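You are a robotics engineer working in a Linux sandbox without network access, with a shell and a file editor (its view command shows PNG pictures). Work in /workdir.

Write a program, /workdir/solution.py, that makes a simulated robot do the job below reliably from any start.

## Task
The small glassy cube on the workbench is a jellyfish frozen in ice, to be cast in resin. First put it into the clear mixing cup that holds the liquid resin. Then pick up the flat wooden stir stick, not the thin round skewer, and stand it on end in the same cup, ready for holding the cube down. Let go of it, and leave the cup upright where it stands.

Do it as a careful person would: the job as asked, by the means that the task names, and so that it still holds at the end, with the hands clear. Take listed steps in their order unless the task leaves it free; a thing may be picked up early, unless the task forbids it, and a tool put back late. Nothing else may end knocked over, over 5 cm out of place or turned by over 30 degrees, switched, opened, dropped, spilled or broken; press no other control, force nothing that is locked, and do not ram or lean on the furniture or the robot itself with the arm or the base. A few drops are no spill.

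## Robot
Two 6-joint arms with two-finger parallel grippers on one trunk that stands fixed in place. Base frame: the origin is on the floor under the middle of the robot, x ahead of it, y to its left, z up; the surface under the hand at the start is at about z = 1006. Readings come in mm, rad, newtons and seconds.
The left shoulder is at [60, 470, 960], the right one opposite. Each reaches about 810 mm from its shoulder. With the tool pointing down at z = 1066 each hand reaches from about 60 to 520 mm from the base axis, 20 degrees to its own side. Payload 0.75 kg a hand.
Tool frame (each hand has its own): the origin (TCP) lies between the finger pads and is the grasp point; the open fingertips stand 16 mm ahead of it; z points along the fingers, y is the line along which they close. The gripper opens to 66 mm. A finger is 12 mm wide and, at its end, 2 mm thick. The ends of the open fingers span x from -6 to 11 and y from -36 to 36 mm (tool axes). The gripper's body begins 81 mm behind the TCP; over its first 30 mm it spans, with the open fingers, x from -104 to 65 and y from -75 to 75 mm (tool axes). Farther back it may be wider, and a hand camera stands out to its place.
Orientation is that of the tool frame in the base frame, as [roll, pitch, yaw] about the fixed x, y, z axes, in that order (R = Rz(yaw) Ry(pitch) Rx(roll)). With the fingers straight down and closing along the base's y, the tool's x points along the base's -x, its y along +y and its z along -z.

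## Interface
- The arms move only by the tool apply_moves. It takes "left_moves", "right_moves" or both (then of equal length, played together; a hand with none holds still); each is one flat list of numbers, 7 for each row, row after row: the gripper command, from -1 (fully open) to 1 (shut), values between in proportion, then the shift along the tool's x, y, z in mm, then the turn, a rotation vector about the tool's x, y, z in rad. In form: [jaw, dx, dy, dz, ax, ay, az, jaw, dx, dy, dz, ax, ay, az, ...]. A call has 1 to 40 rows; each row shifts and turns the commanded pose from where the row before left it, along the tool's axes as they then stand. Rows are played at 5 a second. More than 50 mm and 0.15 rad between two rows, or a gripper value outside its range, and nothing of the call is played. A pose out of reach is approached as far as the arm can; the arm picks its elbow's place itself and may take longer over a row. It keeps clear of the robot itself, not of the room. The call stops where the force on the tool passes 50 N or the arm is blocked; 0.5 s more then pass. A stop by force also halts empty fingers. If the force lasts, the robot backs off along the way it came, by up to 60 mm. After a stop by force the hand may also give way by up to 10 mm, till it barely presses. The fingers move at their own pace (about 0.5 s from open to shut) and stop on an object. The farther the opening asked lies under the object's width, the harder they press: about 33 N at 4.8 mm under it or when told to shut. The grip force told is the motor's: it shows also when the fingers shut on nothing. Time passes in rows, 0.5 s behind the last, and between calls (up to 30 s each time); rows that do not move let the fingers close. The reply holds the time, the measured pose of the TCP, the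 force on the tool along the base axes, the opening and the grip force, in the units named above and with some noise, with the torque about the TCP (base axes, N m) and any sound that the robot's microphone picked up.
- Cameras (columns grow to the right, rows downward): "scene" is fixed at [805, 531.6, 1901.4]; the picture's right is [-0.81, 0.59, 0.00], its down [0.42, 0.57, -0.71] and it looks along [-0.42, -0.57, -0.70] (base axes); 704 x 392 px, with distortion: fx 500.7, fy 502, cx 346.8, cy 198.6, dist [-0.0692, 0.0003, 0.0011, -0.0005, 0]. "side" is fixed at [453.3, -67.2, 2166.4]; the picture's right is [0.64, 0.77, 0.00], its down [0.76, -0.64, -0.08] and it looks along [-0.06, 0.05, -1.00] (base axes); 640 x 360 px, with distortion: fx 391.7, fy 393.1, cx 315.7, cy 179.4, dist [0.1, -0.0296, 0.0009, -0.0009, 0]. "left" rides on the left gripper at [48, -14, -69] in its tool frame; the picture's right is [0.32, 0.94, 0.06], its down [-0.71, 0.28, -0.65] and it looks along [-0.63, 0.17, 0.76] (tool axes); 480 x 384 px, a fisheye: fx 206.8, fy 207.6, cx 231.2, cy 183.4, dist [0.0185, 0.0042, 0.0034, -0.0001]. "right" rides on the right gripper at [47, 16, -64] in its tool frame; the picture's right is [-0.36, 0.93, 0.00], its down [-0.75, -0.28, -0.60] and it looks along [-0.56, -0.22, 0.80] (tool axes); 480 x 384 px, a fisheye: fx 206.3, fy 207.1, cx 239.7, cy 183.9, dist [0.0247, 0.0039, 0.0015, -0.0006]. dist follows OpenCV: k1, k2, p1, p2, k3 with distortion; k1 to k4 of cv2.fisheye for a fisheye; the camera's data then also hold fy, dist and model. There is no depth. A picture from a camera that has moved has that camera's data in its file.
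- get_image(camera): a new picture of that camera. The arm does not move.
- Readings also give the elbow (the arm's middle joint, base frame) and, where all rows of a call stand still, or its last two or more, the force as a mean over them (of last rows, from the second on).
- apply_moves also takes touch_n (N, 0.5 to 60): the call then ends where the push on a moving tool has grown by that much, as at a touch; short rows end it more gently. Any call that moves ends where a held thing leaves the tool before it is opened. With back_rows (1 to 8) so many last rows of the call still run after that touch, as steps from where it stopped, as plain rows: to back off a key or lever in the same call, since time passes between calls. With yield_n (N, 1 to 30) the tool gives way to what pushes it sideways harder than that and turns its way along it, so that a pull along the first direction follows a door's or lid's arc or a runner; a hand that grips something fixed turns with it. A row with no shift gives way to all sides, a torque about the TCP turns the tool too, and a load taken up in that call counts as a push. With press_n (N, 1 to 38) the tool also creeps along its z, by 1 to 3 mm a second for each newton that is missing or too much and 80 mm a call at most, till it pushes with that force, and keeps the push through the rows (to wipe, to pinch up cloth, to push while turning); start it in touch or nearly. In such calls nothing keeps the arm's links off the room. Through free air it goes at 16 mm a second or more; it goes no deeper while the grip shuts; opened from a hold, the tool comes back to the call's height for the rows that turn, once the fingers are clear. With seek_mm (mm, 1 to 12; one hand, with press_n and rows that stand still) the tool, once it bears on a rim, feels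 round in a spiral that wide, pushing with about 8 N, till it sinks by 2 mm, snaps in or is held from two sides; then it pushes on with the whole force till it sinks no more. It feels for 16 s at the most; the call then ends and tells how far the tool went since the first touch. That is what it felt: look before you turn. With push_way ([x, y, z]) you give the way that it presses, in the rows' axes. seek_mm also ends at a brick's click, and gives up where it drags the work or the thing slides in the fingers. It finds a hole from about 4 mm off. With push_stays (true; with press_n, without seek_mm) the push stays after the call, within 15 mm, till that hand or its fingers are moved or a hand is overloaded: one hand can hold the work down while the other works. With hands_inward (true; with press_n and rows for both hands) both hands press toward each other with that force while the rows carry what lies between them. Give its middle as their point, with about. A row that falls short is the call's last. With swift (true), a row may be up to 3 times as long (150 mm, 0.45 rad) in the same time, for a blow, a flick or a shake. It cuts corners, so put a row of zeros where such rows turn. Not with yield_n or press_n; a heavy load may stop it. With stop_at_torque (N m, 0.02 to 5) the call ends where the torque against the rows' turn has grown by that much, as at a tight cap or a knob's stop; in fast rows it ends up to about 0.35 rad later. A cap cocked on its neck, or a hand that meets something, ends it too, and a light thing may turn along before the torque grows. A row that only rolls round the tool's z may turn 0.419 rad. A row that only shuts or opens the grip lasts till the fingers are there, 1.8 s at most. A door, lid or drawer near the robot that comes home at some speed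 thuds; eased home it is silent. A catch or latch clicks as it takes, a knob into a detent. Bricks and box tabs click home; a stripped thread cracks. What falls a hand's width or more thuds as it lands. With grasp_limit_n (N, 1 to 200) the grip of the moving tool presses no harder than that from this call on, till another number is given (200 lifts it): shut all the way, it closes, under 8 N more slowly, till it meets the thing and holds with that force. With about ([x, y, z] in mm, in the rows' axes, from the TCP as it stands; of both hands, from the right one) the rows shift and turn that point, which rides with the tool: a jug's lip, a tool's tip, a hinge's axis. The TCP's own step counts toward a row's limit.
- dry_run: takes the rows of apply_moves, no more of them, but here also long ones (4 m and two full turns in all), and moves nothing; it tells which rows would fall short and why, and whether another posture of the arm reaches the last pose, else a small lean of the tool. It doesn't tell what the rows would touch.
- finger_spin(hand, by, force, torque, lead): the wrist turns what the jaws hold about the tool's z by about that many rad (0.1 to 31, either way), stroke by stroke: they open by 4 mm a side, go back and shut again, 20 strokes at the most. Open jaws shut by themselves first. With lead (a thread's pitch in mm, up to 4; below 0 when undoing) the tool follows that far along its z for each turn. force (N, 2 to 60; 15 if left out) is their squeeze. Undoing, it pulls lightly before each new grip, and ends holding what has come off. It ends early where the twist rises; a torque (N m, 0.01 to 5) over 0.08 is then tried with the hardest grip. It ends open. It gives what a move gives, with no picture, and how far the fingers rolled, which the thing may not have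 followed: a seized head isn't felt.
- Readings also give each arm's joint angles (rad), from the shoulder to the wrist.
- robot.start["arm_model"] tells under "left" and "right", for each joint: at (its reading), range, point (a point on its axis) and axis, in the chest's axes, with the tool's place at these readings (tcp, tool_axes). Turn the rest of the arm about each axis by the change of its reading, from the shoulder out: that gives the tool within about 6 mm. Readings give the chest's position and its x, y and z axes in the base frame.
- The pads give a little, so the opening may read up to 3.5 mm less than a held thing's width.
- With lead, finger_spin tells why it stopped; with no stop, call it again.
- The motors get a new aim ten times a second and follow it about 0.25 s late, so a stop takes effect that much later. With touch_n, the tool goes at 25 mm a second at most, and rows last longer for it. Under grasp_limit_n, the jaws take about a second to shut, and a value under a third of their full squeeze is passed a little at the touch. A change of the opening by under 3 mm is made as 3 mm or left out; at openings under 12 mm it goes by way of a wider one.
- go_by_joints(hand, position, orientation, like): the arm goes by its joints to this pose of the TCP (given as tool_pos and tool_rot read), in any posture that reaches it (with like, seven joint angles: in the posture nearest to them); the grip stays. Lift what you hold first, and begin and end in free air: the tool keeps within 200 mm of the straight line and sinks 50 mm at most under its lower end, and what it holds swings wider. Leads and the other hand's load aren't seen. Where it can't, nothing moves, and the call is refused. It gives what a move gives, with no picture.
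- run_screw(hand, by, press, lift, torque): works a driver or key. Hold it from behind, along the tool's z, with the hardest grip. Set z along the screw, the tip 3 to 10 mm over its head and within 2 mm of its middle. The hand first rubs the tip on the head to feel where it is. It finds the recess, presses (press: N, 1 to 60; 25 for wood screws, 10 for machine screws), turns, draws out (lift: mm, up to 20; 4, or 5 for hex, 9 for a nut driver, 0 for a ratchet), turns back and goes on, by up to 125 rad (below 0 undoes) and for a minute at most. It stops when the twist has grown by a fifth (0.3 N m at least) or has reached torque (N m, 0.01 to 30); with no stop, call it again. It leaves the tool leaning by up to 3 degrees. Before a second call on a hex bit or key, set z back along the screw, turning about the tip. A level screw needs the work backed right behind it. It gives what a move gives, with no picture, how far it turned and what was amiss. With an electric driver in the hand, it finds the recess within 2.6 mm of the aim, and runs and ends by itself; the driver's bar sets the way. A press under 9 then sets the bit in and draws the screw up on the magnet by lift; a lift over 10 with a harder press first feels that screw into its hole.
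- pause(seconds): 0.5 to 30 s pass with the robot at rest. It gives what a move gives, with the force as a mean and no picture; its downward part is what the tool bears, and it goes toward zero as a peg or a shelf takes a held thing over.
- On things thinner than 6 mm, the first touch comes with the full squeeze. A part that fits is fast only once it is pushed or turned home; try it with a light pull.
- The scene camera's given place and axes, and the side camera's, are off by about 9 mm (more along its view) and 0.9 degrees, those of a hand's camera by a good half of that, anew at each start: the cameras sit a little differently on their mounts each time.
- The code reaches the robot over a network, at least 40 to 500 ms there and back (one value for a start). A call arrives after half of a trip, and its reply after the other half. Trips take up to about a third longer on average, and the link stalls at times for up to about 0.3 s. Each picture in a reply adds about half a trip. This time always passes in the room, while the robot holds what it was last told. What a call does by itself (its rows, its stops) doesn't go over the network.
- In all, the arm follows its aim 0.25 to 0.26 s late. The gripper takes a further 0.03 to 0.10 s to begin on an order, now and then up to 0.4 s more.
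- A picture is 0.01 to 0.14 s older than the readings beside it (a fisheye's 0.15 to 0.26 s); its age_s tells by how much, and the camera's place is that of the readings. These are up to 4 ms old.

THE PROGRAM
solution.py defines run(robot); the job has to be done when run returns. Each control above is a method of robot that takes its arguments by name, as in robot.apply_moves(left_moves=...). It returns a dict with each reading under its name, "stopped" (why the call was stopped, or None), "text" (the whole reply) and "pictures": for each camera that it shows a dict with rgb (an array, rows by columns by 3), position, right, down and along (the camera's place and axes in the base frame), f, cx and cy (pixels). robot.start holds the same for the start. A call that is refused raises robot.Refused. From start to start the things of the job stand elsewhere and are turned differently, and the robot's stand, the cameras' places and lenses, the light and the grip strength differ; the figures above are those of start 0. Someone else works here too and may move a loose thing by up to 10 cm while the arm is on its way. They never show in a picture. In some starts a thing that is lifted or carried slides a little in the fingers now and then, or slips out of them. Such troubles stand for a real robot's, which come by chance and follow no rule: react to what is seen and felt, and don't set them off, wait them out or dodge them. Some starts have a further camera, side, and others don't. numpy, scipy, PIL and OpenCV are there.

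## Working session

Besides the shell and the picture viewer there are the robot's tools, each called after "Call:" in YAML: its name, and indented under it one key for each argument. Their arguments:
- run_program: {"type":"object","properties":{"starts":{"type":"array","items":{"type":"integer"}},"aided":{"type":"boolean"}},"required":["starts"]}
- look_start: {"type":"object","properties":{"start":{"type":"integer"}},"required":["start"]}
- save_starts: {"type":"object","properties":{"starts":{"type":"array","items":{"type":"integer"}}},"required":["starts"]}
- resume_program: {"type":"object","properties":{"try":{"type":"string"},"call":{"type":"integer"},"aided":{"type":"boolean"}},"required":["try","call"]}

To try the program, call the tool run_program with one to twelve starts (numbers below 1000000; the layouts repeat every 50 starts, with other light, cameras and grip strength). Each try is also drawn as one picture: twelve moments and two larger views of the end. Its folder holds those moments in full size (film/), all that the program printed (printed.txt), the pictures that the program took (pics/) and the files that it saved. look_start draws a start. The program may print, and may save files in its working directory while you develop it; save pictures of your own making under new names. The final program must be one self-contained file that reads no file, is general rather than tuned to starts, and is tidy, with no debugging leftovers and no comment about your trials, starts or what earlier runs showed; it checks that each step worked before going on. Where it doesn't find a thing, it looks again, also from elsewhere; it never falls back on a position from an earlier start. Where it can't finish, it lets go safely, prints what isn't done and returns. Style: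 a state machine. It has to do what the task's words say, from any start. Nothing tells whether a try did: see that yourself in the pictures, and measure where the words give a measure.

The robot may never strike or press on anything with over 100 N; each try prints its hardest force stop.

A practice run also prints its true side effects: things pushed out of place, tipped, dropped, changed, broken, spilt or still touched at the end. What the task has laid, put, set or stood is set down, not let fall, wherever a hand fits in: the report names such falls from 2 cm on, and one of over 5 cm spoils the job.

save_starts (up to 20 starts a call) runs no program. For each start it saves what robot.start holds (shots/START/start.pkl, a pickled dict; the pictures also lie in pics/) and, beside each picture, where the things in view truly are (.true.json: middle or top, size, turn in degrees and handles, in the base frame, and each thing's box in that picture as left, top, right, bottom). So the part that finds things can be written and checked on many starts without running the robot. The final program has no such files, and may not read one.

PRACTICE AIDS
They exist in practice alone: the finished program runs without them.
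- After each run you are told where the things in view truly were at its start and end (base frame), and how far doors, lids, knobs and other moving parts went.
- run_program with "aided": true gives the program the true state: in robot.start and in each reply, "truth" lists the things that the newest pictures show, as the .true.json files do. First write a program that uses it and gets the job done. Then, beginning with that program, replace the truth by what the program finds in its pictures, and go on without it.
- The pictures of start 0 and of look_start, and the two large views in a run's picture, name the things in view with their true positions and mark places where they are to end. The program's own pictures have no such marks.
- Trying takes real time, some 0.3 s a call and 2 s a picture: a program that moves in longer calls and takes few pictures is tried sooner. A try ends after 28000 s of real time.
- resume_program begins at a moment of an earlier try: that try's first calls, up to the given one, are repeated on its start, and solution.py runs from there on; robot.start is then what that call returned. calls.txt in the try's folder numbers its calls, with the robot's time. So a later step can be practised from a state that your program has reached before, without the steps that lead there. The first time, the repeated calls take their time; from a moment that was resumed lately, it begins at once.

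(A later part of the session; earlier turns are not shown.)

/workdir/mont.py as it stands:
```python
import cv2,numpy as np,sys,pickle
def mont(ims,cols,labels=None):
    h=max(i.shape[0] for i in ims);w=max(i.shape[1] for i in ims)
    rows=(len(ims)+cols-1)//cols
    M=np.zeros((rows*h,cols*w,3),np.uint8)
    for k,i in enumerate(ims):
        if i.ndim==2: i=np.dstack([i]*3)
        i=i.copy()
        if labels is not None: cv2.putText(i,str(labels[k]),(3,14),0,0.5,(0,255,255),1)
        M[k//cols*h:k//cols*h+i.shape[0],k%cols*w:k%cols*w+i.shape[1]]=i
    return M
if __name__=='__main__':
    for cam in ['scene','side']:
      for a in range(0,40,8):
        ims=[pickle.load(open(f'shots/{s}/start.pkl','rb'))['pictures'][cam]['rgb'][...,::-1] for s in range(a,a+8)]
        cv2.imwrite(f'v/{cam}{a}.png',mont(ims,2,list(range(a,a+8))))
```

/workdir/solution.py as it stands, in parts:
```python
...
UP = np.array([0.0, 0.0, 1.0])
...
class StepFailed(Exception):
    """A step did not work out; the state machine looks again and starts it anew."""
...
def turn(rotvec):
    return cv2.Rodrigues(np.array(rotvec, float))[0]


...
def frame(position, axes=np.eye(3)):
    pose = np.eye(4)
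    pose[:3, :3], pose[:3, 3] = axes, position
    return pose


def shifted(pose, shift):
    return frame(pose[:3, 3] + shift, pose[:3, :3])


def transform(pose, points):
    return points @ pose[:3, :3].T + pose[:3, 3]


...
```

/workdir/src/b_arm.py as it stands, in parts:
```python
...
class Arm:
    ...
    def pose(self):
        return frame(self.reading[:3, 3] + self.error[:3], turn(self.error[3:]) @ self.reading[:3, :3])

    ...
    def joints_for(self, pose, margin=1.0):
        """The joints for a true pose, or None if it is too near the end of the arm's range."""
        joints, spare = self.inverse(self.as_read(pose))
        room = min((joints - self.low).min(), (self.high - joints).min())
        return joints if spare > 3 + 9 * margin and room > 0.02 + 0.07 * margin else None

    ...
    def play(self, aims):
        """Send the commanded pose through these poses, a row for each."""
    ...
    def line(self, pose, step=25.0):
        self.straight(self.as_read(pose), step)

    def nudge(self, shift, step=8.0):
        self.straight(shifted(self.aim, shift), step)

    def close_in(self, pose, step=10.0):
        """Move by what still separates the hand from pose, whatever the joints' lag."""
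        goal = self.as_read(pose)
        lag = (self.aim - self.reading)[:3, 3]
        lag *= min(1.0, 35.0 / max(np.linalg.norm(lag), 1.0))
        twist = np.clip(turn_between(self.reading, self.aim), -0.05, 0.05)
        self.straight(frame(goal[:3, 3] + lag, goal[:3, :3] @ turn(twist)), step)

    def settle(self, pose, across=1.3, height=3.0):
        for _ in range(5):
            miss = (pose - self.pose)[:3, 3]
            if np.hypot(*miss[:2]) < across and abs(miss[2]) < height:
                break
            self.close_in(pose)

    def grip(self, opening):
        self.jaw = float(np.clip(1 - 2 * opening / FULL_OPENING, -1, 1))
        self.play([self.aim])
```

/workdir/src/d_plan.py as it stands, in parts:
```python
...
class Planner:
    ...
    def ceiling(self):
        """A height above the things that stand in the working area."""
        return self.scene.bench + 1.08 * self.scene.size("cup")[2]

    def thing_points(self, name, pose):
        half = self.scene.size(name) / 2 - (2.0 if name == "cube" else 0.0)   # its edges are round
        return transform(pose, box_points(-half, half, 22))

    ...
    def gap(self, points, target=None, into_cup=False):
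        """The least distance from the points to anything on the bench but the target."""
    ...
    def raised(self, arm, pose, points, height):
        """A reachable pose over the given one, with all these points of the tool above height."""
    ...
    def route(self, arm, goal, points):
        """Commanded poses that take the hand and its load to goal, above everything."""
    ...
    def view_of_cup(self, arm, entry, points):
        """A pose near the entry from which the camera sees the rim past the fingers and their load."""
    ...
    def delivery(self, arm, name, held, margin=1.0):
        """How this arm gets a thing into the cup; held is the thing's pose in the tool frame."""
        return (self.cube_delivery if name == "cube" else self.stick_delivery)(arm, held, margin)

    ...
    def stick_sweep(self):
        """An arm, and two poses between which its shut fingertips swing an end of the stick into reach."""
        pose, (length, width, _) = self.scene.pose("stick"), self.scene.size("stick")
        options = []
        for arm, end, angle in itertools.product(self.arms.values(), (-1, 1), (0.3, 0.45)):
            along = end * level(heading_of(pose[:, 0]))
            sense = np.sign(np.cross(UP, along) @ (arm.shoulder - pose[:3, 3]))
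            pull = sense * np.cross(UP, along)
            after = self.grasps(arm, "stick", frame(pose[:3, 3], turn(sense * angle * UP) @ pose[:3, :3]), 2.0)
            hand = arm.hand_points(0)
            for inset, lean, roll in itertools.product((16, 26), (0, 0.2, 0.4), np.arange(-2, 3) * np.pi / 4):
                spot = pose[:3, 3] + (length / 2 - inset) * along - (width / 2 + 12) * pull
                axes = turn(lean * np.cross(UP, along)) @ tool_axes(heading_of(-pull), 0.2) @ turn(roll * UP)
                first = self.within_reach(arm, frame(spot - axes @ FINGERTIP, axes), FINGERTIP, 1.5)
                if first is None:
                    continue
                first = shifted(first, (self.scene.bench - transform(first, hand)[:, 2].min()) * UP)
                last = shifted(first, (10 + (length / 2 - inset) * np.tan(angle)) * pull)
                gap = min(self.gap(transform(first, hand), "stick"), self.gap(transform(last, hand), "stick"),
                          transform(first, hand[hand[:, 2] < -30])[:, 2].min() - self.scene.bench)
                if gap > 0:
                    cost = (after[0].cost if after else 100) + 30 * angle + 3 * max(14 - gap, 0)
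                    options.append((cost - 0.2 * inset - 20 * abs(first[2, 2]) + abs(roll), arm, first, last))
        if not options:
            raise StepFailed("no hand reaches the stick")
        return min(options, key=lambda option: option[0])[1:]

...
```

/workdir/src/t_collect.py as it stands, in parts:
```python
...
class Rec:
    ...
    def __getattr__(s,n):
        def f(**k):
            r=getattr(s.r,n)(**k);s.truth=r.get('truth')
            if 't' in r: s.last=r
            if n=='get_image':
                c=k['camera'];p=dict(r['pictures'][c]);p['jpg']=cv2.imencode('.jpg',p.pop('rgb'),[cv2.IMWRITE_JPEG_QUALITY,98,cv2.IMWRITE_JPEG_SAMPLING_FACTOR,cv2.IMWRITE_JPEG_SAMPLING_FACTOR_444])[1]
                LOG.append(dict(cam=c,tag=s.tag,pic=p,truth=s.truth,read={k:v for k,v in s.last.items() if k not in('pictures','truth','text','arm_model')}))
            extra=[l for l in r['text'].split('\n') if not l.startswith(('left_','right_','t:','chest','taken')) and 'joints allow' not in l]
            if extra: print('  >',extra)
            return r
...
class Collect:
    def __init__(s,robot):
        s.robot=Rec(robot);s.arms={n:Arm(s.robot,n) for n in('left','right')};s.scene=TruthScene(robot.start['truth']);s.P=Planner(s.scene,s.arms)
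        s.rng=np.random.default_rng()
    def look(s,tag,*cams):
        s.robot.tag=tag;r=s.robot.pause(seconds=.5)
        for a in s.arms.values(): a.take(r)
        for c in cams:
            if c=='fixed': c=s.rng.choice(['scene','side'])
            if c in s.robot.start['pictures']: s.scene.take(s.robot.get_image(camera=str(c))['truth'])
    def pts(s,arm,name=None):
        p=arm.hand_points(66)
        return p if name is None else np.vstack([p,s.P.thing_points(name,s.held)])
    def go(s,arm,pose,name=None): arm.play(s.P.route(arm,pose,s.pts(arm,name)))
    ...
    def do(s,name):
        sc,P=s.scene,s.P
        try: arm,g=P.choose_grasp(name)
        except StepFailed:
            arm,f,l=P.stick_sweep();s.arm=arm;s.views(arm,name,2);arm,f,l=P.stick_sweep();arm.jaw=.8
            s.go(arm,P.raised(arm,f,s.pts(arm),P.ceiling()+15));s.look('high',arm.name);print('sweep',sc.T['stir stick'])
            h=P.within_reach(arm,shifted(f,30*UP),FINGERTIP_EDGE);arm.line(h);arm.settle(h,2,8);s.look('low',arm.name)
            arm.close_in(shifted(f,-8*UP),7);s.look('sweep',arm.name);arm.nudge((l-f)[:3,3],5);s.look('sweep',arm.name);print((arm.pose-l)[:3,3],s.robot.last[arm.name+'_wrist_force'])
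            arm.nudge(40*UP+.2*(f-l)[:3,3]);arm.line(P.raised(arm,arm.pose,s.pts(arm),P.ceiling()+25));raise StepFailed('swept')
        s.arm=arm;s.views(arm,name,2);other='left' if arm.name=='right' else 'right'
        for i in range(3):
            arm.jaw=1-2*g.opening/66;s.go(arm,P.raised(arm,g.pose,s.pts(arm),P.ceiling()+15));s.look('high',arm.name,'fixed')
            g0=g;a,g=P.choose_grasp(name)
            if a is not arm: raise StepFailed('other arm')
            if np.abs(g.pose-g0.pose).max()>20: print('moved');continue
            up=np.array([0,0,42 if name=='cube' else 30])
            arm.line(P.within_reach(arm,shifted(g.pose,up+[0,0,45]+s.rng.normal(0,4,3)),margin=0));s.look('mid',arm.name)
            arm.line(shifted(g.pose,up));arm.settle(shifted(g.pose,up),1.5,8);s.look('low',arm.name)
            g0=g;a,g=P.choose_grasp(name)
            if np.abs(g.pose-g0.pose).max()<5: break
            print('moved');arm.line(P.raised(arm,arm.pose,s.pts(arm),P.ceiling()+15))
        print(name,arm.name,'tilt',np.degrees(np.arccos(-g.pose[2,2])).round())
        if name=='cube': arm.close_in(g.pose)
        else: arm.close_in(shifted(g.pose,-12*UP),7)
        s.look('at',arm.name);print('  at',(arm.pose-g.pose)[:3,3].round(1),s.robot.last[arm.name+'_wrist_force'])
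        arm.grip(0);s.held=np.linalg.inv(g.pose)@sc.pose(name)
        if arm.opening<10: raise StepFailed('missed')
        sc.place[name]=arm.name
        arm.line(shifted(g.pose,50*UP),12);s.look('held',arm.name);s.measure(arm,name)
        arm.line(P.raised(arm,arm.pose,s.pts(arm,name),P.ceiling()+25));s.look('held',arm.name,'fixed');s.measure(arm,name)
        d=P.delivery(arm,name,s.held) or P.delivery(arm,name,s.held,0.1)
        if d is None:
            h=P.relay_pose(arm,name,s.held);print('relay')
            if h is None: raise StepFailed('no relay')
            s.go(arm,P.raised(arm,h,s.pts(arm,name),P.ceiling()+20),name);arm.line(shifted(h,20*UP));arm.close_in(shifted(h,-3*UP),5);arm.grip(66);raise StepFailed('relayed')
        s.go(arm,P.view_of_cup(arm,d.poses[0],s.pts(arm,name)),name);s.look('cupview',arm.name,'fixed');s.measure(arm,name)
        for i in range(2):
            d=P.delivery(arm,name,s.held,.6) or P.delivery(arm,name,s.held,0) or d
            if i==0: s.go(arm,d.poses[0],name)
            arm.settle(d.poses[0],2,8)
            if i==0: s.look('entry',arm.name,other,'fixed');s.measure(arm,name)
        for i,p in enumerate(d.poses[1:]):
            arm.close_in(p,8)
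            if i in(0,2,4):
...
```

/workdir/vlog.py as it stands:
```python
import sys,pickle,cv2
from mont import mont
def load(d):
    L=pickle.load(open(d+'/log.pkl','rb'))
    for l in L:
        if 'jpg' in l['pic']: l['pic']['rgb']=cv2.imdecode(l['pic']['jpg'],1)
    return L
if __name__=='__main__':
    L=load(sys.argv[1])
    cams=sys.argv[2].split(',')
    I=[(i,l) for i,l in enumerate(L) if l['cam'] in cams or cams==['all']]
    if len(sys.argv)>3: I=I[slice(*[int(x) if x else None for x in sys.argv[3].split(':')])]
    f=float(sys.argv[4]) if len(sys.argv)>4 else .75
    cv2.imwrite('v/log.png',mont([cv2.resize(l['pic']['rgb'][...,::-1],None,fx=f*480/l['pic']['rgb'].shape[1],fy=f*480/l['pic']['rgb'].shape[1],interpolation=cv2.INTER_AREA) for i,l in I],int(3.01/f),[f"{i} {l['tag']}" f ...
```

```bash
cd /workdir; for d in runs/010*; do echo == $d; grep -v '   cube' $d/out.txt | cut -c1-220; done
```

```text
== runs/010_start113
cube left tilt 21.0
  at [ 0.7 -0.   0.1] [2.2, -1.7, 6.9]
   in 22 103.0 [ 1.  2. 65.] 22
stick right tilt 30.0
  at [ 2.2 -0.1  4.4] [0.9, -3.8, 23.7]
   stick pitch 33.3 yaw 0.7 len 78.0 21.6
   stick pitch 32.4 yaw -1.1 len 80.0 21.6
   stick pitch 31.9 yaw -1.5 len 75.0 21.6
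   stick pitch 30.6 yaw -4.8 len 75.0 21.6
   in 104 126.0 [ 3. -4.  7.] 177
   in 99 83.0 [-1. -2.  7.] 178
   in 96 6.0 [4. 4. 8.] 177
END stick lean 23.0 foot 8.0 cube [ 9. 12.  8.] cup moved [0. 0.]
== runs/010_start73
cube left tilt 21.0
  at [ -1.    0.8 -10.5] [28.1, -23.3, 4.1]
relay
FAILED cube relayed
{'name': 'jellyfish ice cube', 'centre': [409.0, 2.0, 937.0], 'size': [48.0, 48.0, 40.0], 'yaw': 16.0, 'tilt': 0, 'foot_top_z': [917.0, 956.0]}
cube right tilt 25.0
  at [0.3 0.4 1.8] [3.8, 7.3, 6.4]
   in 15 106.0 [-1.  1. 66.] 15
stick right tilt 30.0
  at [1.3 0.5 3.7] [-3.9, -9.6, 36.1]
  > ['stops so far: 1, the hardest at 65 N', 'stopped in row 1 (right hand): the force on the tool passed its limit at 65 N (the readings are from after the stop); the commanded pose is now the measured one']
FAILED stick the right arm stopped: stopped in row 1 (right hand): the force on the tool passed its limit at 65 N (the readings are from after the stop); the commanded pose is now the measured one
  > ['stops so far: 1, the hardest at 65 N']
  > ['stops so far: 1, the hardest at 65 N']
  > ['stops so far: 1, the hardest at 65 N']
  > ['stops so far: 1, the hardest at 65 N']
  > ['stops so far: 1, the hardest at 65 N']
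{'name': 'stir stick', 'centre': [456.0, -279.0, 919.0], 'size': [209.0, 23.0, 4.0], 'yaw': -111.0, 'tilt': 0, 'foot_top_z': [917.0, 920.0]}
  > ['stops so far: 1, the hardest at 65 N']
  > ['stops so far: 1, the hardest at 65 N']
  > ['stops so far: 1, the hardest at 65 N']
  > ['stops so far: 1, the hardest at 65 N']
  > ['stops so far: 1, the hardest at 65 N']
  > ['stops so far: 1, the hardest at 65 N']
  > ['stops so far: 1, the hardest at 65 N']
  > ['stops so far: 1, the hardest at 65 N']
  > ['stops so far: 1, the hardest at 65 N']
  > ['stops so far: 1, the hardest at 65 N']
  > ['stops so far: 1, the hardest at 65 N']
stick right tilt 30.0
  > ['stops so far: 1, the hardest at 65 N']
  > ['stops so far: 1, the hardest at 65 N']
  at [ 1.2 -0.4  3.7] [-4.2, -11.2, 37.5]
  > ['stops so far: 2, the hardest at 65 N', 'stopped in row 1 (right hand): the force on the tool passed its limit at 64 N (the readings are from after the stop); the commanded pose is now the measured one']
FAILED stick the right arm stopped: stopped in row 1 (right hand): the force on the tool passed its limit at 64 N (the readings are from after the stop); the commanded pose is now the measured one
  > ['stops so far: 2, the hardest at 65 N']
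  > ['stops so far: 2, the hardest at 65 N']
  > ['stops so far: 2, the hardest at 65 N']
  > ['stops so far: 2, the hardest at 65 N']
  > ['stops so far: 2, the hardest at 65 N']
{'name': 'stir stick', 'centre': [457.0, -276.0, 919.0], 'size': [209.0, 23.0, 4.0], 'yaw': -112.0, 'tilt': 0, 'foot_top_z': [917.0, 920.0]}
  > ['stops so far: 2, the hardest at 65 N']
  > ['stops so far: 2, the hardest at 65 N']
  > ['stops so far: 2, the hardest at 65 N']
  > ['stops so far: 2, the hardest at 65 N']
  > ['stops so far: 2, the hardest at 65 N']
  > ['stops so far: 2, the hardest at 65 N']
  > ['stops so far: 2, the hardest at 65 N']
  > ['stops so far: 2, the hardest at 65 N']
  > ['stops so far: 2, the hardest at 65 N']
  > ['stops so far: 2, the hardest at 65 N']
  > ['stops so far: 2, the hardest at 65 N']
stick right tilt 30.0
  > ['stops so far: 2, the hardest at 65 N']
  > ['stops so far: 2, the hardest at 65 N']
  at [ 1.4 -0.5  3.4] [-5.3, -12.3, 34.3]
  > ['stops so far: 3, the hardest at 65 N', 'stopped in row 1 (right hand): the force on the tool passed its limit at 65 N (the readings are from after the stop); the commanded pose is now the measured one']
FAILED stick the right arm stopped: stopped in row 1 (right hand): the force on the tool passed its limit at 65 N (the readings are from after the stop); the commanded pose is now the measured one
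  > ['stops so far: 3, the hardest at 65 N']
  > ['stops so far: 3, the hardest at 65 N']
  > ['stops so far: 3, the hardest at 65 N']
  > ['stops so far: 3, the hardest at 65 N']
  > ['stops so far: 3, the hardest at 65 N']
{'name': 'stir stick', 'centre': [455.0, -273.0, 919.0], 'size': [209.0, 23.0, 4.0], 'yaw': -113.0, 'tilt': 0, 'foot_top_z': [917.0, 920.0]}
  > ['stops so far: 3, the hardest at 65 N']
  > ['stops so far: 3, the hardest at 65 N']
  > ['stops so far: 3, the hardest at 65 N']
  > ['stops so far: 3, the hardest at 65 N']
  > ['stops so far: 3, the hardest at 65 N']
  > ['stops so far: 3, the hardest at 65 N']
  > ['stops so far: 3, the hardest at 65 N']
  > ['stops so far: 3, the hardest at 65 N']
  > ['stops so far: 3, the hardest at 65 N']
  > ['stops so far: 3, the hardest at 65 N']
stick right tilt 30.0
  > ['stops so far: 3, the hardest at 65 N']
  > ['stops so far: 3, the hardest at 65 N']
  at [ 1.4 -0.9  3.4] [-6.7, -10.9, 37.3]
  > ['stops so far: 4, the hardest at 68 N', 'stopped in row 1 (right hand): the force on the tool passed its limit at 68 N (the readings are from after the stop); the commanded pose is now the measured one']
FAILED stick the right arm stopped: stopped in row 1 (right hand): the force on the tool passed its limit at 68 N (the readings are from after the stop); the commanded pose is now the measured one
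  > ['stops so far: 4, the hardest at 68 N']
  > ['stops so far: 4, the hardest at 68 N']
  > ['stops so far: 4, the hardest at 68 N']
  > ['stops so far: 4, the hardest at 68 N']
  > ['stops so far: 4, the hardest at 68 N']
{'name': 'stir stick', 'centre': [458.0, -270.0, 919.0], 'size': [209.0, 23.0, 4.0], 'yaw': -115.0, 'tilt': 0, 'foot_top_z': [917.0, 920.0]}
END stick lean 90.0 foot 0.0 cube [7. 3. 7.] cup moved [0. 0.]
== runs/010_start78
cube left tilt 25.0
  at [ 1.  2. 11.] [23.3, -9.1, 2.5]
   in 21 115.0 [-4.  1. 77.] 21
stick right tilt 30.0
  at [2.3 1.1 6.2] [8.0, -2.2, 18.8]
   stick pitch 35.4 yaw 0.9 len 77.0 21.8
   stick pitch 36.6 yaw 0.6 len 78.0 21.8
   stick pitch 29.2 yaw 4.5 len 85.0 21.8
   stick pitch 27.4 yaw 1.4 len 90.0 21.8
   in 116 151.0 [ 6. -2.  8.] 177
   in 108 91.0 [ 8. -2.  9.] 177
   in 108 5.0 [10.  7.  9.] 177
END stick lean 23.0 foot 6.0 cube [10. 10.  9.] cup moved [0. 0.]
== runs/010_start80
cube right tilt 25.0
  at [0.6 1.3 6.1] [19.9, 9.0, 6.1]
   in 23 96.0 [ 8.  2. 60.] 23
sweep {'name': 'stir stick', 'centre': [600.0, -572.0, 1024.0], 'size': [209.0, 23.0, 4.0], 'yaw': -93.0, 'tilt': 0, 'foot_top_z': [1022.0, 1026.0]}
[ 7.61612795 -1.92539363  3.12503011] [32.6, 0.4, 19.3]
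FAILED stick swept
{'name': 'stir stick', 'centre': [581.0, -572.0, 1024.0], 'size': [209.0, 23.0, 4.0], 'yaw': -85.0, 'tilt': 0, 'foot_top_z': [1022.0, 1026.0]}
stick right tilt 25.0
  at [-1.  -0.5  6.6] [25.5, 3.7, 16.2]
   stick pitch 28.6 yaw 0.6 len 80.0 22.0
   stick pitch 29.0 yaw -0.8 len 80.0 22.0
   stick pitch 24.6 yaw -2.8 len 74.0 22.0
   stick pitch 23.0 yaw 1.2 len 74.0 22.0
   in 97 124.0 [ 2. -8.  8.] 5
   in 96 88.0 [ 2. -8.  8.] 5
   in 97 6.0 [4. 5. 7.] 149
END stick lean 23.0 foot 8.0 cube [14.  5.  9.] cup moved [0. 0.]
== runs/010_start82
cube left tilt 25.0
  at [-2.   1.   3.2] [13.4, 4.5, 5.0]
   in 17 98.0 [-2.  0. 59.] 17
sweep {'name': 'stir stick', 'centre': [653.0, 194.0, 1013.0], 'size': [209.0, 23.0, 4.0], 'yaw': -89.0, 'tilt': 0, 'foot_top_z': [1011.0, 1015.0]}
[ 6.97473724  4.0948907  -2.47351483] [23.3, -3.4, 11.7]
FAILED stick swept
{'name': 'stir stick', 'centre': [621.0, 194.0, 1013.0], 'size': [209.0, 23.0, 4.0], 'yaw': -83.0, 'tilt': 0, 'foot_top_z': [1011.0, 1015.0]}
stick left tilt 39.0
  at [ 0.2  0.3 -6.5] [22.1, -2.1, 17.4]
   stick pitch 34.6 yaw 0.1 len 69.0 21.8
   stick pitch 34.9 yaw 3.0 len 69.0 21.8
   stick pitch 43.7 yaw 1.0 len 76.0 21.8
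   stick pitch 44.7 yaw -1.4 len 74.0 21.8
   in 104 119.0 [ 1. -2.  8.] 5
   in 98 71.0 [ 6. -1.  8.] 5
   in 95 4.0 [ 5. -2.  8.] 179
END stick lean 23.0 foot 4.0 cube [14.  2.  9.] cup moved [12.  1.]
== runs/010_start84
cube right tilt 25.0
  at [-0.8 -0.9  1.7] [14.2, 15.1, 4.2]
   in 19 105.0 [ 2. -1. 66.] 19
sweep {'name': 'stir stick', 'centre': [629.0, -413.0, 988.0], 'size': [209.0, 23.0, 4.0], 'yaw': -85.0, 'tilt': 0, 'foot_top_z': [986.0, 990.0]}
[ 4.81422167  1.58364064 -8.55085563] [24.2, -4.3, 10.1]
FAILED stick swept
{'name': 'stir stick', 'centre': [610.0, -412.0, 988.0], 'size': [209.0, 23.0, 4.0], 'yaw': -90.0, 'tilt': 0, 'foot_top_z': [986.0, 990.0]}
sweep {'name': 'stir stick', 'centre': [610.0, -412.0, 988.0], 'size': [209.0, 23.0, 4.0], 'yaw': -90.0, 'tilt': 0, 'foot_top_z': [986.0, 990.0]}
[ 5.27558144  0.4184827  -8.59062825] [28.6, -6.0, 11.3]
FAILED stick swept
{'name': 'stir stick', 'centre': [611.0, -413.0, 988.0], 'size': [209.0, 23.0, 4.0], 'yaw': -109.0, 'tilt': 0, 'foot_top_z': [986.0, 990.0]}
stick right tilt 30.0
  at [-0.1 -0.2 -6.7] [22.9, -6.0, 3.0]
FAILED stick missed
{'name': 'stir stick', 'centre': [624.0, -416.0, 988.0], 'size': [209.0, 23.0, 4.0], 'yaw': -104.0, 'tilt': 0, 'foot_top_z': [986.0, 990.0]}
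stick right tilt 30.0
  at [-0.3 -0.2 -9.6] [22.7, -7.8, 14.6]
   stick pitch 23.6 yaw 1.0 len 79.0 21.8
   stick pitch 24.5 yaw -2.1 len 79.0 21.8
   stick pitch 37.5 yaw -1.7 len 92.0 21.8
   stick pitch 39.5 yaw 2.5 len 89.0 21.8
   in 104 140.0 [3. 0. 8.] 5
   in 97 92.0 [3. 0. 8.] 5
   in 96 7.0 [1. 5. 8.] 179
END stick lean 24.0 foot 9.0 cube [13. -2.  9.] cup moved [0. 0.]
```

```bash
cd /workdir && cat > tl.py <<'E'
import vlog,sys,numpy as np,pickle
L=pickle.load(open(sys.argv[1]+'/log.pkl','rb'));arm=sys.argv[2];a,b=[int(x) for x in sys.argv[3].split(':')]
for i,l in list(enumerate(L))[a:b]:
    T={t['name']:t for t in l['truth'] or []};r=l['read']
    print(i,l['cam'][:2],l['tag'],r[arm+'_tool_pos'],r[arm+'_wrist_force'],r[arm+'_gripper_width'],*[(n[-3:],T[n]['centre'],T[n]['yaw']) for n in('stir stick','stick tin') if n in T])
E
python3 tl.py runs/010_start80 right 28:50; python3 tl.py runs/010_start84 right 30:75 | grep -v -e survey -e view; python3 tl.py runs/010_start73 right 40:50;python3 vlog.py runs/010_start80 right 19:31 0.75
```

```text
28 ri view [411.2, -532.9, 1238.7] [-2.9, 2.2, 0.6] 66.1 ('ick', [600.0, -572.0, 1024.0], -93.0) ('tin', [544.0, -578.0, 1080.0], -55.0)
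29 ri high [623.3, -483.4, 1213.8] [-23.3, -1.1, -18.0] 6.3 ('ick', [600.0, -572.0, 1024.0], -93.0) ('tin', [544.0, -578.0, 1080.0], -55.0)
30 ri low [623.1, -480.9, 1067.5] [-26.9, -2.1, -11.4] 6.3 ('ick', [600.0, -572.0, 1024.0], -93.0) ('tin', [544.0, -578.0, 1080.0], -55.0)
31 ri sweep [625.2, -480.8, 1041.5] [7.3, 0.2, 15.5] 6.6 ('ick', [600.0, -572.0, 1024.0], -93.0) ('tin', [544.0, -578.0, 1080.0], -55.0)
32 ri sweep [594.7, -479.6, 1041.4] [32.6, 0.4, 19.3] 2.4 ('ick', [585.0, -572.0, 1024.0], -88.0) ('tin', [534.0, -578.0, 1080.0], -56.0)
33 ri fail [603.7, -477.0, 1215.0] [4.2, 1.0, 3.3] 65.8 ('ick', [581.0, -572.0, 1024.0], -85.0) ('tin', [530.0, -579.0, 1080.0], -56.0)
34 ri survey [280.6, -346.0, 1299.1] [5.9, 2.2, 5.1] 65.8 ('ick', [581.0, -572.0, 1024.0], -85.0) ('tin', [530.0, -579.0, 1080.0], -56.0)
35 sc survey [280.6, -346.0, 1299.1] [5.9, 2.2, 5.1] 65.8 ('ick', [581.0, -572.0, 1024.0], -85.0) ('tin', [530.0, -579.0, 1080.0], -56.0)
36 si survey [280.6, -346.0, 1299.1] [5.9, 2.2, 5.1] 65.8 ('ick', [581.0, -572.0, 1024.0], -85.0) ('tin', [530.0, -579.0, 1080.0], -56.0)
37 ri view [441.1, -605.5, 1275.2] [-12.1, 6.9, -17.4] 65.8 ('ick', [581.0, -572.0, 1024.0], -85.0) ('tin', [530.0, -579.0, 1080.0], -56.0)
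38 ri view [449.4, -593.0, 1203.0] [12.3, -6.8, 11.4] 65.8 ('ick', [581.0, -572.0, 1024.0], -85.0) ('tin', [530.0, -579.0, 1080.0], -56.0)
39 ri high [572.9, -492.7, 1209.0] [-21.1, -3.5, -16.4] 38.8 ('ick', [581.0, -572.0, 1024.0], -85.0) ('tin', [530.0, -579.0, 1080.0], -56.0)
40 si high [572.9, -492.7, 1209.0] [-21.1, -3.5, -16.4] 38.8 ('ick', [581.0, -572.0, 1024.0], -85.0) ('tin', [530.0, -579.0, 1080.0], -56.0)
41 ri mid [575.2, -498.4, 1110.1] [-25.3, -2.0, -12.5] 38.8 ('ick', [581.0, -572.0, 1024.0], -85.0) ('tin', [530.0, -579.0, 1080.0], -56.0)
42 ri low [573.9, -489.9, 1071.6] [23.9, 3.0, 7.3] 38.8 ('ick', [581.0, -572.0, 1024.0], -85.0) ('tin', [530.0, -579.0, 1080.0], -56.0)
43 ri at [572.9, -491.8, 1046.1] [25.5, 3.7, 16.2] 37.8 ('ick', [581.0, -572.0, 1024.0], -85.0) ('tin', [530.0, -579.0, 1080.0], -56.0)
44 ri held [573.2, -489.9, 1088.9] [-26.8, -3.3, -12.5] 22.0 ('ick', [581.0, -571.0, 1068.0], -86.0) ('tin', [515.0, -581.0, 1080.0], -55.0)
45 ri held [579.8, -489.8, 1203.7] [18.9, 2.3, 9.7] 22.0 ('ick', [607.0, -568.0, 1190.0], -76.0) ('tin', [515.0, -581.0, 1080.0], -55.0)
46 sc held [579.8, -489.8, 1203.7] [18.9, 2.3, 9.7] 22.0 ('ick', [607.0, -568.0, 1190.0], -76.0) ('tin', [515.0, -581.0, 1080.0], -55.0)
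47 ri cupview [383.7, -489.1, 1374.3] [9.4, -4.8, 17.8] 22.0 ('ick', [383.0, -486.0, 1297.0], -169.0) ('tin', [515.0, -581.0, 1080.0], -55.0)
48 si cupview [383.7, -489.1, 1374.3] [9.4, -4.8, 17.8] 22.0 ('ick', [383.0, -486.0, 1297.0], -169.0) ('tin', [515.0, -581.0, 1080.0], -55.0)
49 ri entry [634.7, -398.4, 1352.0] [-18.0, -0.8, -14.4] 22.0 ('ick', [662.0, -391.0, 1280.0], 30.0) ('tin', [515.0, -581.0, 1080.0], -55.0)
30 ri low [654.8, -495.7, 1028.6] [-31.4, 5.4, -11.2] 5.9 ('ick', [629.0, -413.0, 988.0], -85.0) ('tin', [572.0, -406.0, 1044.0], -81.0)
31 ri sweep [656.8, -496.9, 992.5] [21.5, -5.6, 13.6] 5.9 ('ick', [629.0, -413.0, 988.0], -85.0) ('tin', [572.0, -406.0, 1044.0], -81.0)
32 ri sweep [626.4, -498.0, 992.5] [24.2, -4.3, 10.1] 5.0 ('ick', [611.0, -412.0, 988.0], -89.0) ('tin', [561.0, -407.0, 1044.0], -79.0)
33 ri fail [636.2, -503.5, 1176.7] [-14.0, 2.2, -11.5] 65.9 ('ick', [610.0, -412.0, 988.0], -90.0) ('tin', [560.0, -407.0, 1044.0], -78.0)
39 ri high [629.2, -497.4, 1178.6] [-8.8, 2.6, -2.8] 5.6 ('ick', [610.0, -412.0, 988.0], -90.0) ('tin', [560.0, -407.0, 1044.0], -78.0)
40 ri low [629.9, -498.3, 1028.7] [-30.0, 5.7, -10.5] 5.6 ('ick', [610.0, -412.0, 988.0], -90.0) ('tin', [560.0, -407.0, 1044.0], -78.0)
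41 ri sweep [632.7, -499.0, 998.6] [5.8, -1.3, 7.6] 5.6 ('ick', [610.0, -412.0, 988.0], -90.0) ('tin', [560.0, -407.0, 1044.0], -78.0)
42 ri sweep [602.7, -497.6, 993.1] [28.6, -6.0, 11.3] 4.7 ('ick', [611.0, -412.0, 988.0], -106.0) ('tin', [559.0, -407.0, 1044.0], -78.0)
43 ri fail [612.2, -501.5, 1174.2] [-11.5, 3.5, -11.0] 66.1 ('ick', [611.0, -413.0, 988.0], -109.0) ('tin', [559.0, -407.0, 1044.0], -78.0)
49 ri high [583.5, -491.7, 1163.9] [-25.9, 6.7, -17.8] 39.1 ('ick', [611.0, -413.0, 988.0], -109.0) ('tin', [559.0, -407.0, 1044.0], -78.0)
50 si high [583.5, -491.7, 1163.9] [-25.9, 6.7, -17.8] 39.1 ('ick', [611.0, -413.0, 988.0], -109.0) ('tin', [559.0, -407.0, 1044.0], -78.0)
51 ri mid [581.7, -495.5, 1081.5] [5.6, -2.5, 7.9] 39.1 ('ick', [611.0, -413.0, 988.0], -109.0) ('tin', [559.0, -407.0, 1044.0], -78.0)
52 ri low [584.1, -490.7, 1027.3] [2.9, -1.1, -6.2] 39.1 ('ick', [611.0, -413.0, 988.0], -109.0) ('tin', [559.0, -407.0, 1044.0], -78.0)
53 ri at [584.1, -491.1, 996.7] [22.9, -6.0, 3.0] 39.1 ('ick', [611.0, -413.0, 988.0], -109.0) ('tin', [559.0, -407.0, 1044.0], -78.0)
54 ri fail [584.3, -491.1, 1169.0] [-4.6, 1.8, -3.1] 66.1 ('ick', [624.0, -416.0, 988.0], -104.0) ('tin', [559.0, -407.0, 1044.0], -78.0)
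60 ri high [602.4, -497.5, 1167.1] [-25.9, 7.2, -17.8] 39.1 ('ick', [624.0, -416.0, 988.0], -104.0) ('tin', [559.0, -407.0, 1044.0], -78.0)
61 sc high [602.4, -497.5, 1167.1] [-25.9, 7.2, -17.8] 39.1 ('ick', [624.0, -416.0, 988.0], -104.0) ('tin', [559.0, -407.0, 1044.0], -78.0)
62 ri mid [600.2, -501.4, 1077.2] [-29.9, 7.6, -12.8] 39.1 ('ick', [624.0, -416.0, 988.0], -104.0) ('tin', [559.0, -407.0, 1044.0], -78.0)
63 ri low [604.9, -495.9, 1029.5] [13.6, -3.9, 8.3] 39.1 ('ick', [624.0, -416.0, 988.0], -104.0) ('tin', [559.0, -407.0, 1044.0], -78.0)
64 ri at [603.8, -496.1, 993.8] [22.7, -7.8, 14.6] 38.9 ('ick', [624.0, -416.0, 988.0], -104.0) ('tin', [559.0, -407.0, 1044.0], -78.0)
65 ri held [603.0, -496.3, 1050.4] [-30.4, 8.1, -12.6] 21.8 ('ick', [621.0, -417.0, 1043.0], -101.0) ('tin', [559.0, -407.0, 1044.0], -78.0)
66 ri held [608.8, -498.4, 1163.7] [30.3, -7.3, 16.5] 21.8 ('ick', [647.0, -426.0, 1164.0], -113.0) ('tin', [559.0, -407.0, 1044.0], -78.0)
67 sc held [608.8, -498.4, 1163.7] [30.3, -7.3, 16.5] 21.8 ('ick', [647.0, -426.0, 1164.0], -113.0) ('tin', [559.0, -407.0, 1044.0], -78.0)
70 ri entry [562.6, -195.8, 1329.9] [-11.3, -5.9, -8.6] 21.8 ('ick', [609.0, -190.0, 1246.0], -162.0) ('tin', [559.0, -407.0, 1044.0], -78.0)
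71 le entry [562.6, -195.8, 1329.9] [-11.3, -5.9, -8.6] 21.8 ('ick', [609.0, -190.0, 1246.0], -162.0) ('tin', [559.0, -407.0, 1044.0], -78.0)
72 si entry [562.6, -195.8, 1329.9] [-11.3, -5.9, -8.6] 21.8 ('ick', [609.0, -190.0, 1246.0], -162.0) ('tin', [559.0, -407.0, 1044.0], -78.0)
73 ri in [570.2, -202.9, 1311.5] [-19.9, -10.5, -22.3] 21.8 ('ick', [603.0, -188.0, 1228.0], -136.0) ('tin', [559.0, -407.0, 1044.0], -78.0)
74 sc in [578.6, -200.2, 1269.6] [-22.0, -12.2, -21.2] 21.8 ('ick', [601.0, -188.0, 1182.0], -119.0) ('tin', [559.0, -407.0, 1044.0], -78.0)
40 sc survey [281.8, -349.0, 1246.9] [7.1, 5.8, 9.9] 66.0 ('ick', [453.0, -281.0, 919.0], -108.0) ('tin', [395.0, -276.0, 974.0], -77.0)
41 si survey [281.8, -349.0, 1246.9] [7.1, 5.8, 9.9] 66.0 ('ick', [453.0, -281.0, 919.0], -108.0) ('tin', [395.0, -276.0, 974.0], -77.0)
42 ri view [444.7, -329.4, 1185.3] [-20.9, -8.1, -19.4] 66.0 ('ick', [453.0, -281.0, 919.0], -108.0) ('tin', [395.0, -276.0, 974.0], -77.0)
43 ri view [351.7, -371.6, 1189.8] [11.2, 4.9, 12.3] 66.0 ('ick', [453.0, -281.0, 919.0], -108.0) ('tin', [395.0, -276.0, 974.0], -77.0)
44 ri high [427.2, -358.6, 1095.1] [1.7, 0.1, 8.2] 39.0 ('ick', [453.0, -281.0, 919.0], -108.0) ('tin', [395.0, -276.0, 974.0], -77.0)
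45 si high [427.2, -358.6, 1095.1] [1.7, 0.1, 8.2] 39.0 ('ick', [453.0, -281.0, 919.0], -108.0) ('tin', [395.0, -276.0, 974.0], -77.0)
46 ri mid [422.9, -360.1, 1010.3] [1.8, -0.3, 7.6] 39.0 ('ick', [453.0, -281.0, 919.0], -108.0) ('tin', [395.0, -276.0, 974.0], -77.0)
47 ri low [427.9, -359.4, 963.1] [2.6, -1.1, 7.1] 39.0 ('ick', [453.0, -281.0, 919.0], -108.0) ('tin', [395.0, -276.0, 974.0], -77.0)
48 ri at [428.8, -358.8, 938.1] [-3.9, -9.6, 36.1] 40.9 ('ick', [453.0, -281.0, 919.0], -108.0) ('tin', [395.0, -276.0, 974.0], -77.0)
49 ri fail [429.6, -358.6, 1090.7] [-1.0, 0.5, -9.7] 65.8 ('ick', [456.0, -279.0, 919.0], -111.0) ('tin', [395.0, -276.0, 974.0], -77.0)
```

View /workdir/v/log.png

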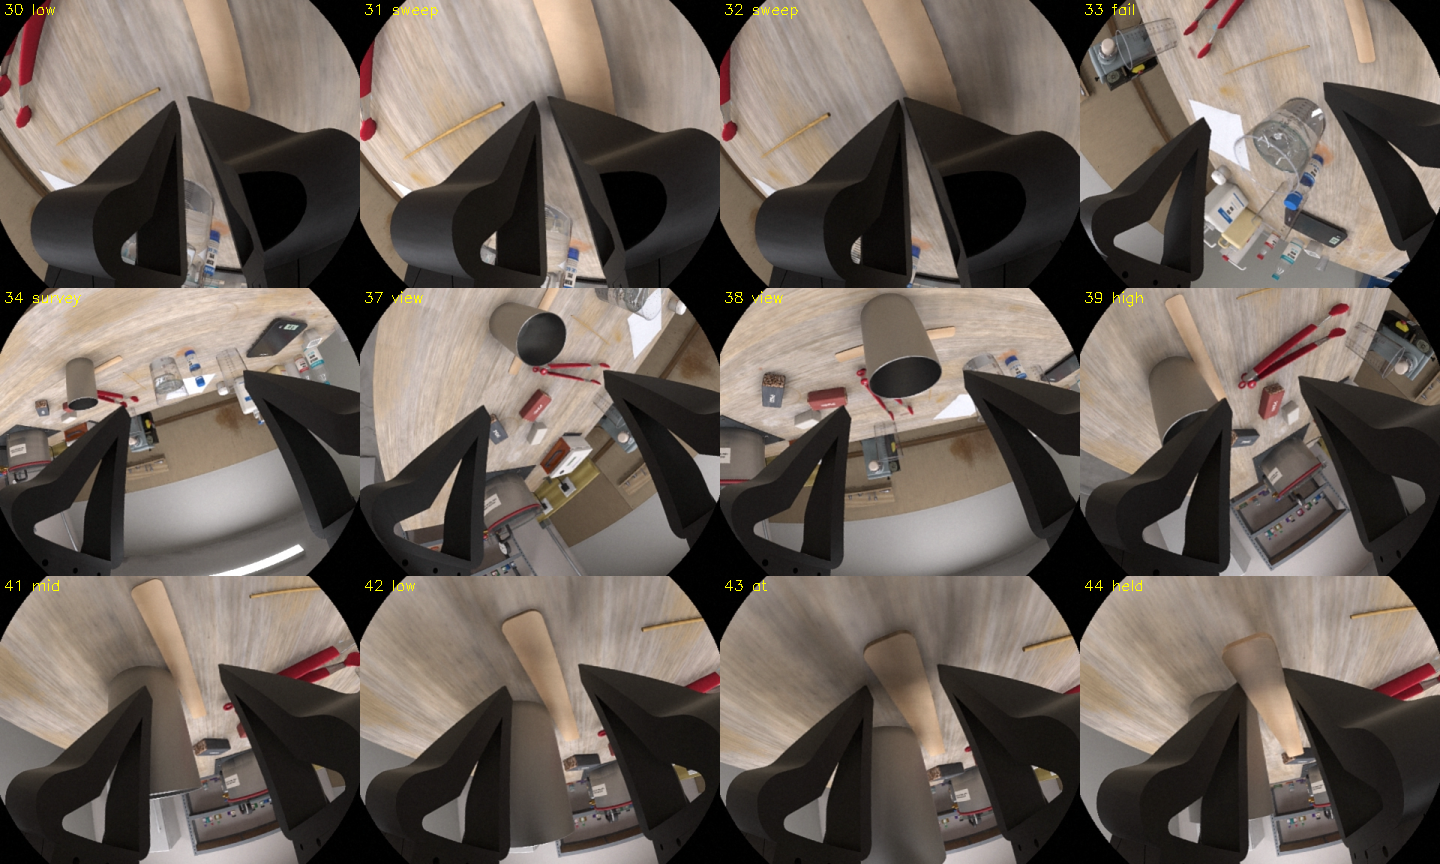

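```bash
cd /workdir && python3 - <<'E'
b=open('src/b_arm.py').read()
b=b.replace('''    def grip(self, opening):''','''    def touch_down(self, pose):
        """Lower the hand toward pose in small steps, until it no longer follows."""
        for _ in range(3):
            self.close_in(shifted(pose, 10 * UP))
            if self.pose[2, 3] < pose[2, 3] + 14:
                break
        free_lag = (self.reading - self.aim)[2, 3]
        for _ in range(9):
            miss = (pose - self.pose)[:3, 3]
            self.nudge(np.r_[0.6 * miss[:2] * (miss[2] < -5), -4])
            if (self.reading - self.aim)[2, 3] > free_lag + 3.5 and self.pose[2, 3] < pose[2, 3] + 7:
                return
        raise StepFailed(f"the {self.name} hand does not feel the bench")

    def grip(self, opening):''')
open('src/b_arm.py','w').write(b)
p=open('src/d_plan.py').read()
p=p.replace("np.arange(-2, 3) * np.pi / 4)","(-2.1, -1.1, 1.1, 2.1))")
open('src/d_plan.py','w').write(p)
c=open('src/t_collect.py').read()
c=c.replace("'taken'))","'taken','stops so'))")
c=c.replace("arm.close_in(shifted(f,-8*UP),7)","arm.touch_down(f)").replace("arm.close_in(shifted(g.pose,-12*UP),7)","arm.touch_down(g.pose)")
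c=c.replace("if name=='cube': arm.close_in(g.pose)","if name=='cube': arm.settle(g.pose,2,4)")
c=c.replace('''        d=P.delivery(arm,name,s.held) or''','''        if s.shuffle.pop(name,False):
            for i in range(300):
                R=turn(s.rng.uniform(-1,1)*UP);h=frame(g.pose[:3,3]+s.rng.uniform([-60,-170,0],[100,170,0]),R@g.pose[:3,:3]);tp=h@np.linalg.inv(g.pose)@pose0
                W=P.thing_points(name,tp)
                if arm.joints_for(h,2) is None or W[:,0].min()<sc.xmin or P.gap(np.vstack([W,transform(h,s.pts(arm))]),name)<14 or np.linalg.norm((h-g.pose)[:3,3])<50: continue
                s.go(arm,P.raised(arm,h,s.pts(arm,name),P.ceiling()+20),name);arm.line(shifted(h,30*UP));arm.settle(shifted(h,12*UP),5,4);s.look('held',arm.name);arm.grip(66 if name=='cube' else 45);raise StepFailed('shuffled')
        d=P.delivery(arm,name,s.held) or''')
c=c.replace("arm.grip(0);s.held=","pose0=sc.pose(name);arm.grip(0);print('  shut',s.robot.last[arm.name+'_wrist_force']);s.held=")
c=c.replace("s.rng=np.random.default_rng()","s.rng=np.random.default_rng();s.shuffle={n:s.rng.random()<p for n,p in(('cube',.3),('stick',.5))}")
c=c.replace('''        s.go(arm,P.view_of_cup(arm,d.poses[0],s.pts(arm,name)),name);''','''        way=P.route(arm,P.view_of_cup(arm,d.poses[0],s.pts(arm,name)),s.pts(arm,name));k=int(len(way)*s.rng.uniform(.3,.8))
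        arm.play(way[:k]);s.look('way',arm.name,*[other,'fixed'][:2*(name=='stick')]);arm.play(way[k:]);''')
c=c.replace("s.look('cupview',arm.name,'fixed')","s.look('cupview',arm.name,'fixed',other)")
open('src/t_collect.py','w').write(c)
E
python3 plantest.py 30 32 34| cut -c1-200; cat src/{a_base,b_arm,d_plan,t_truth,t_collect}.py > solution.py
```

```text
30 | cube r cost  45 tilt  25 q6  0.34 drop  39 tilts [56, 47] SWEEP right [ 623. -490. 1039.] [ 589. -488. 1039.] tilt  27 1.6s
32 | cube l cost  45 tilt  25 q6  0.41 drop  39 tilts [53, 47] SWEEP left [ 668.  273. 1028.] [ 620.  272. 1028.] tilt  31 1.3s
34 | cube r cost  44 tilt  25 q6  0.04 drop  39 tilts [56, 47] SWEEP right [ 655. -494. 1004.] [ 621. -497. 1004.] tilt  29 2.1s
```

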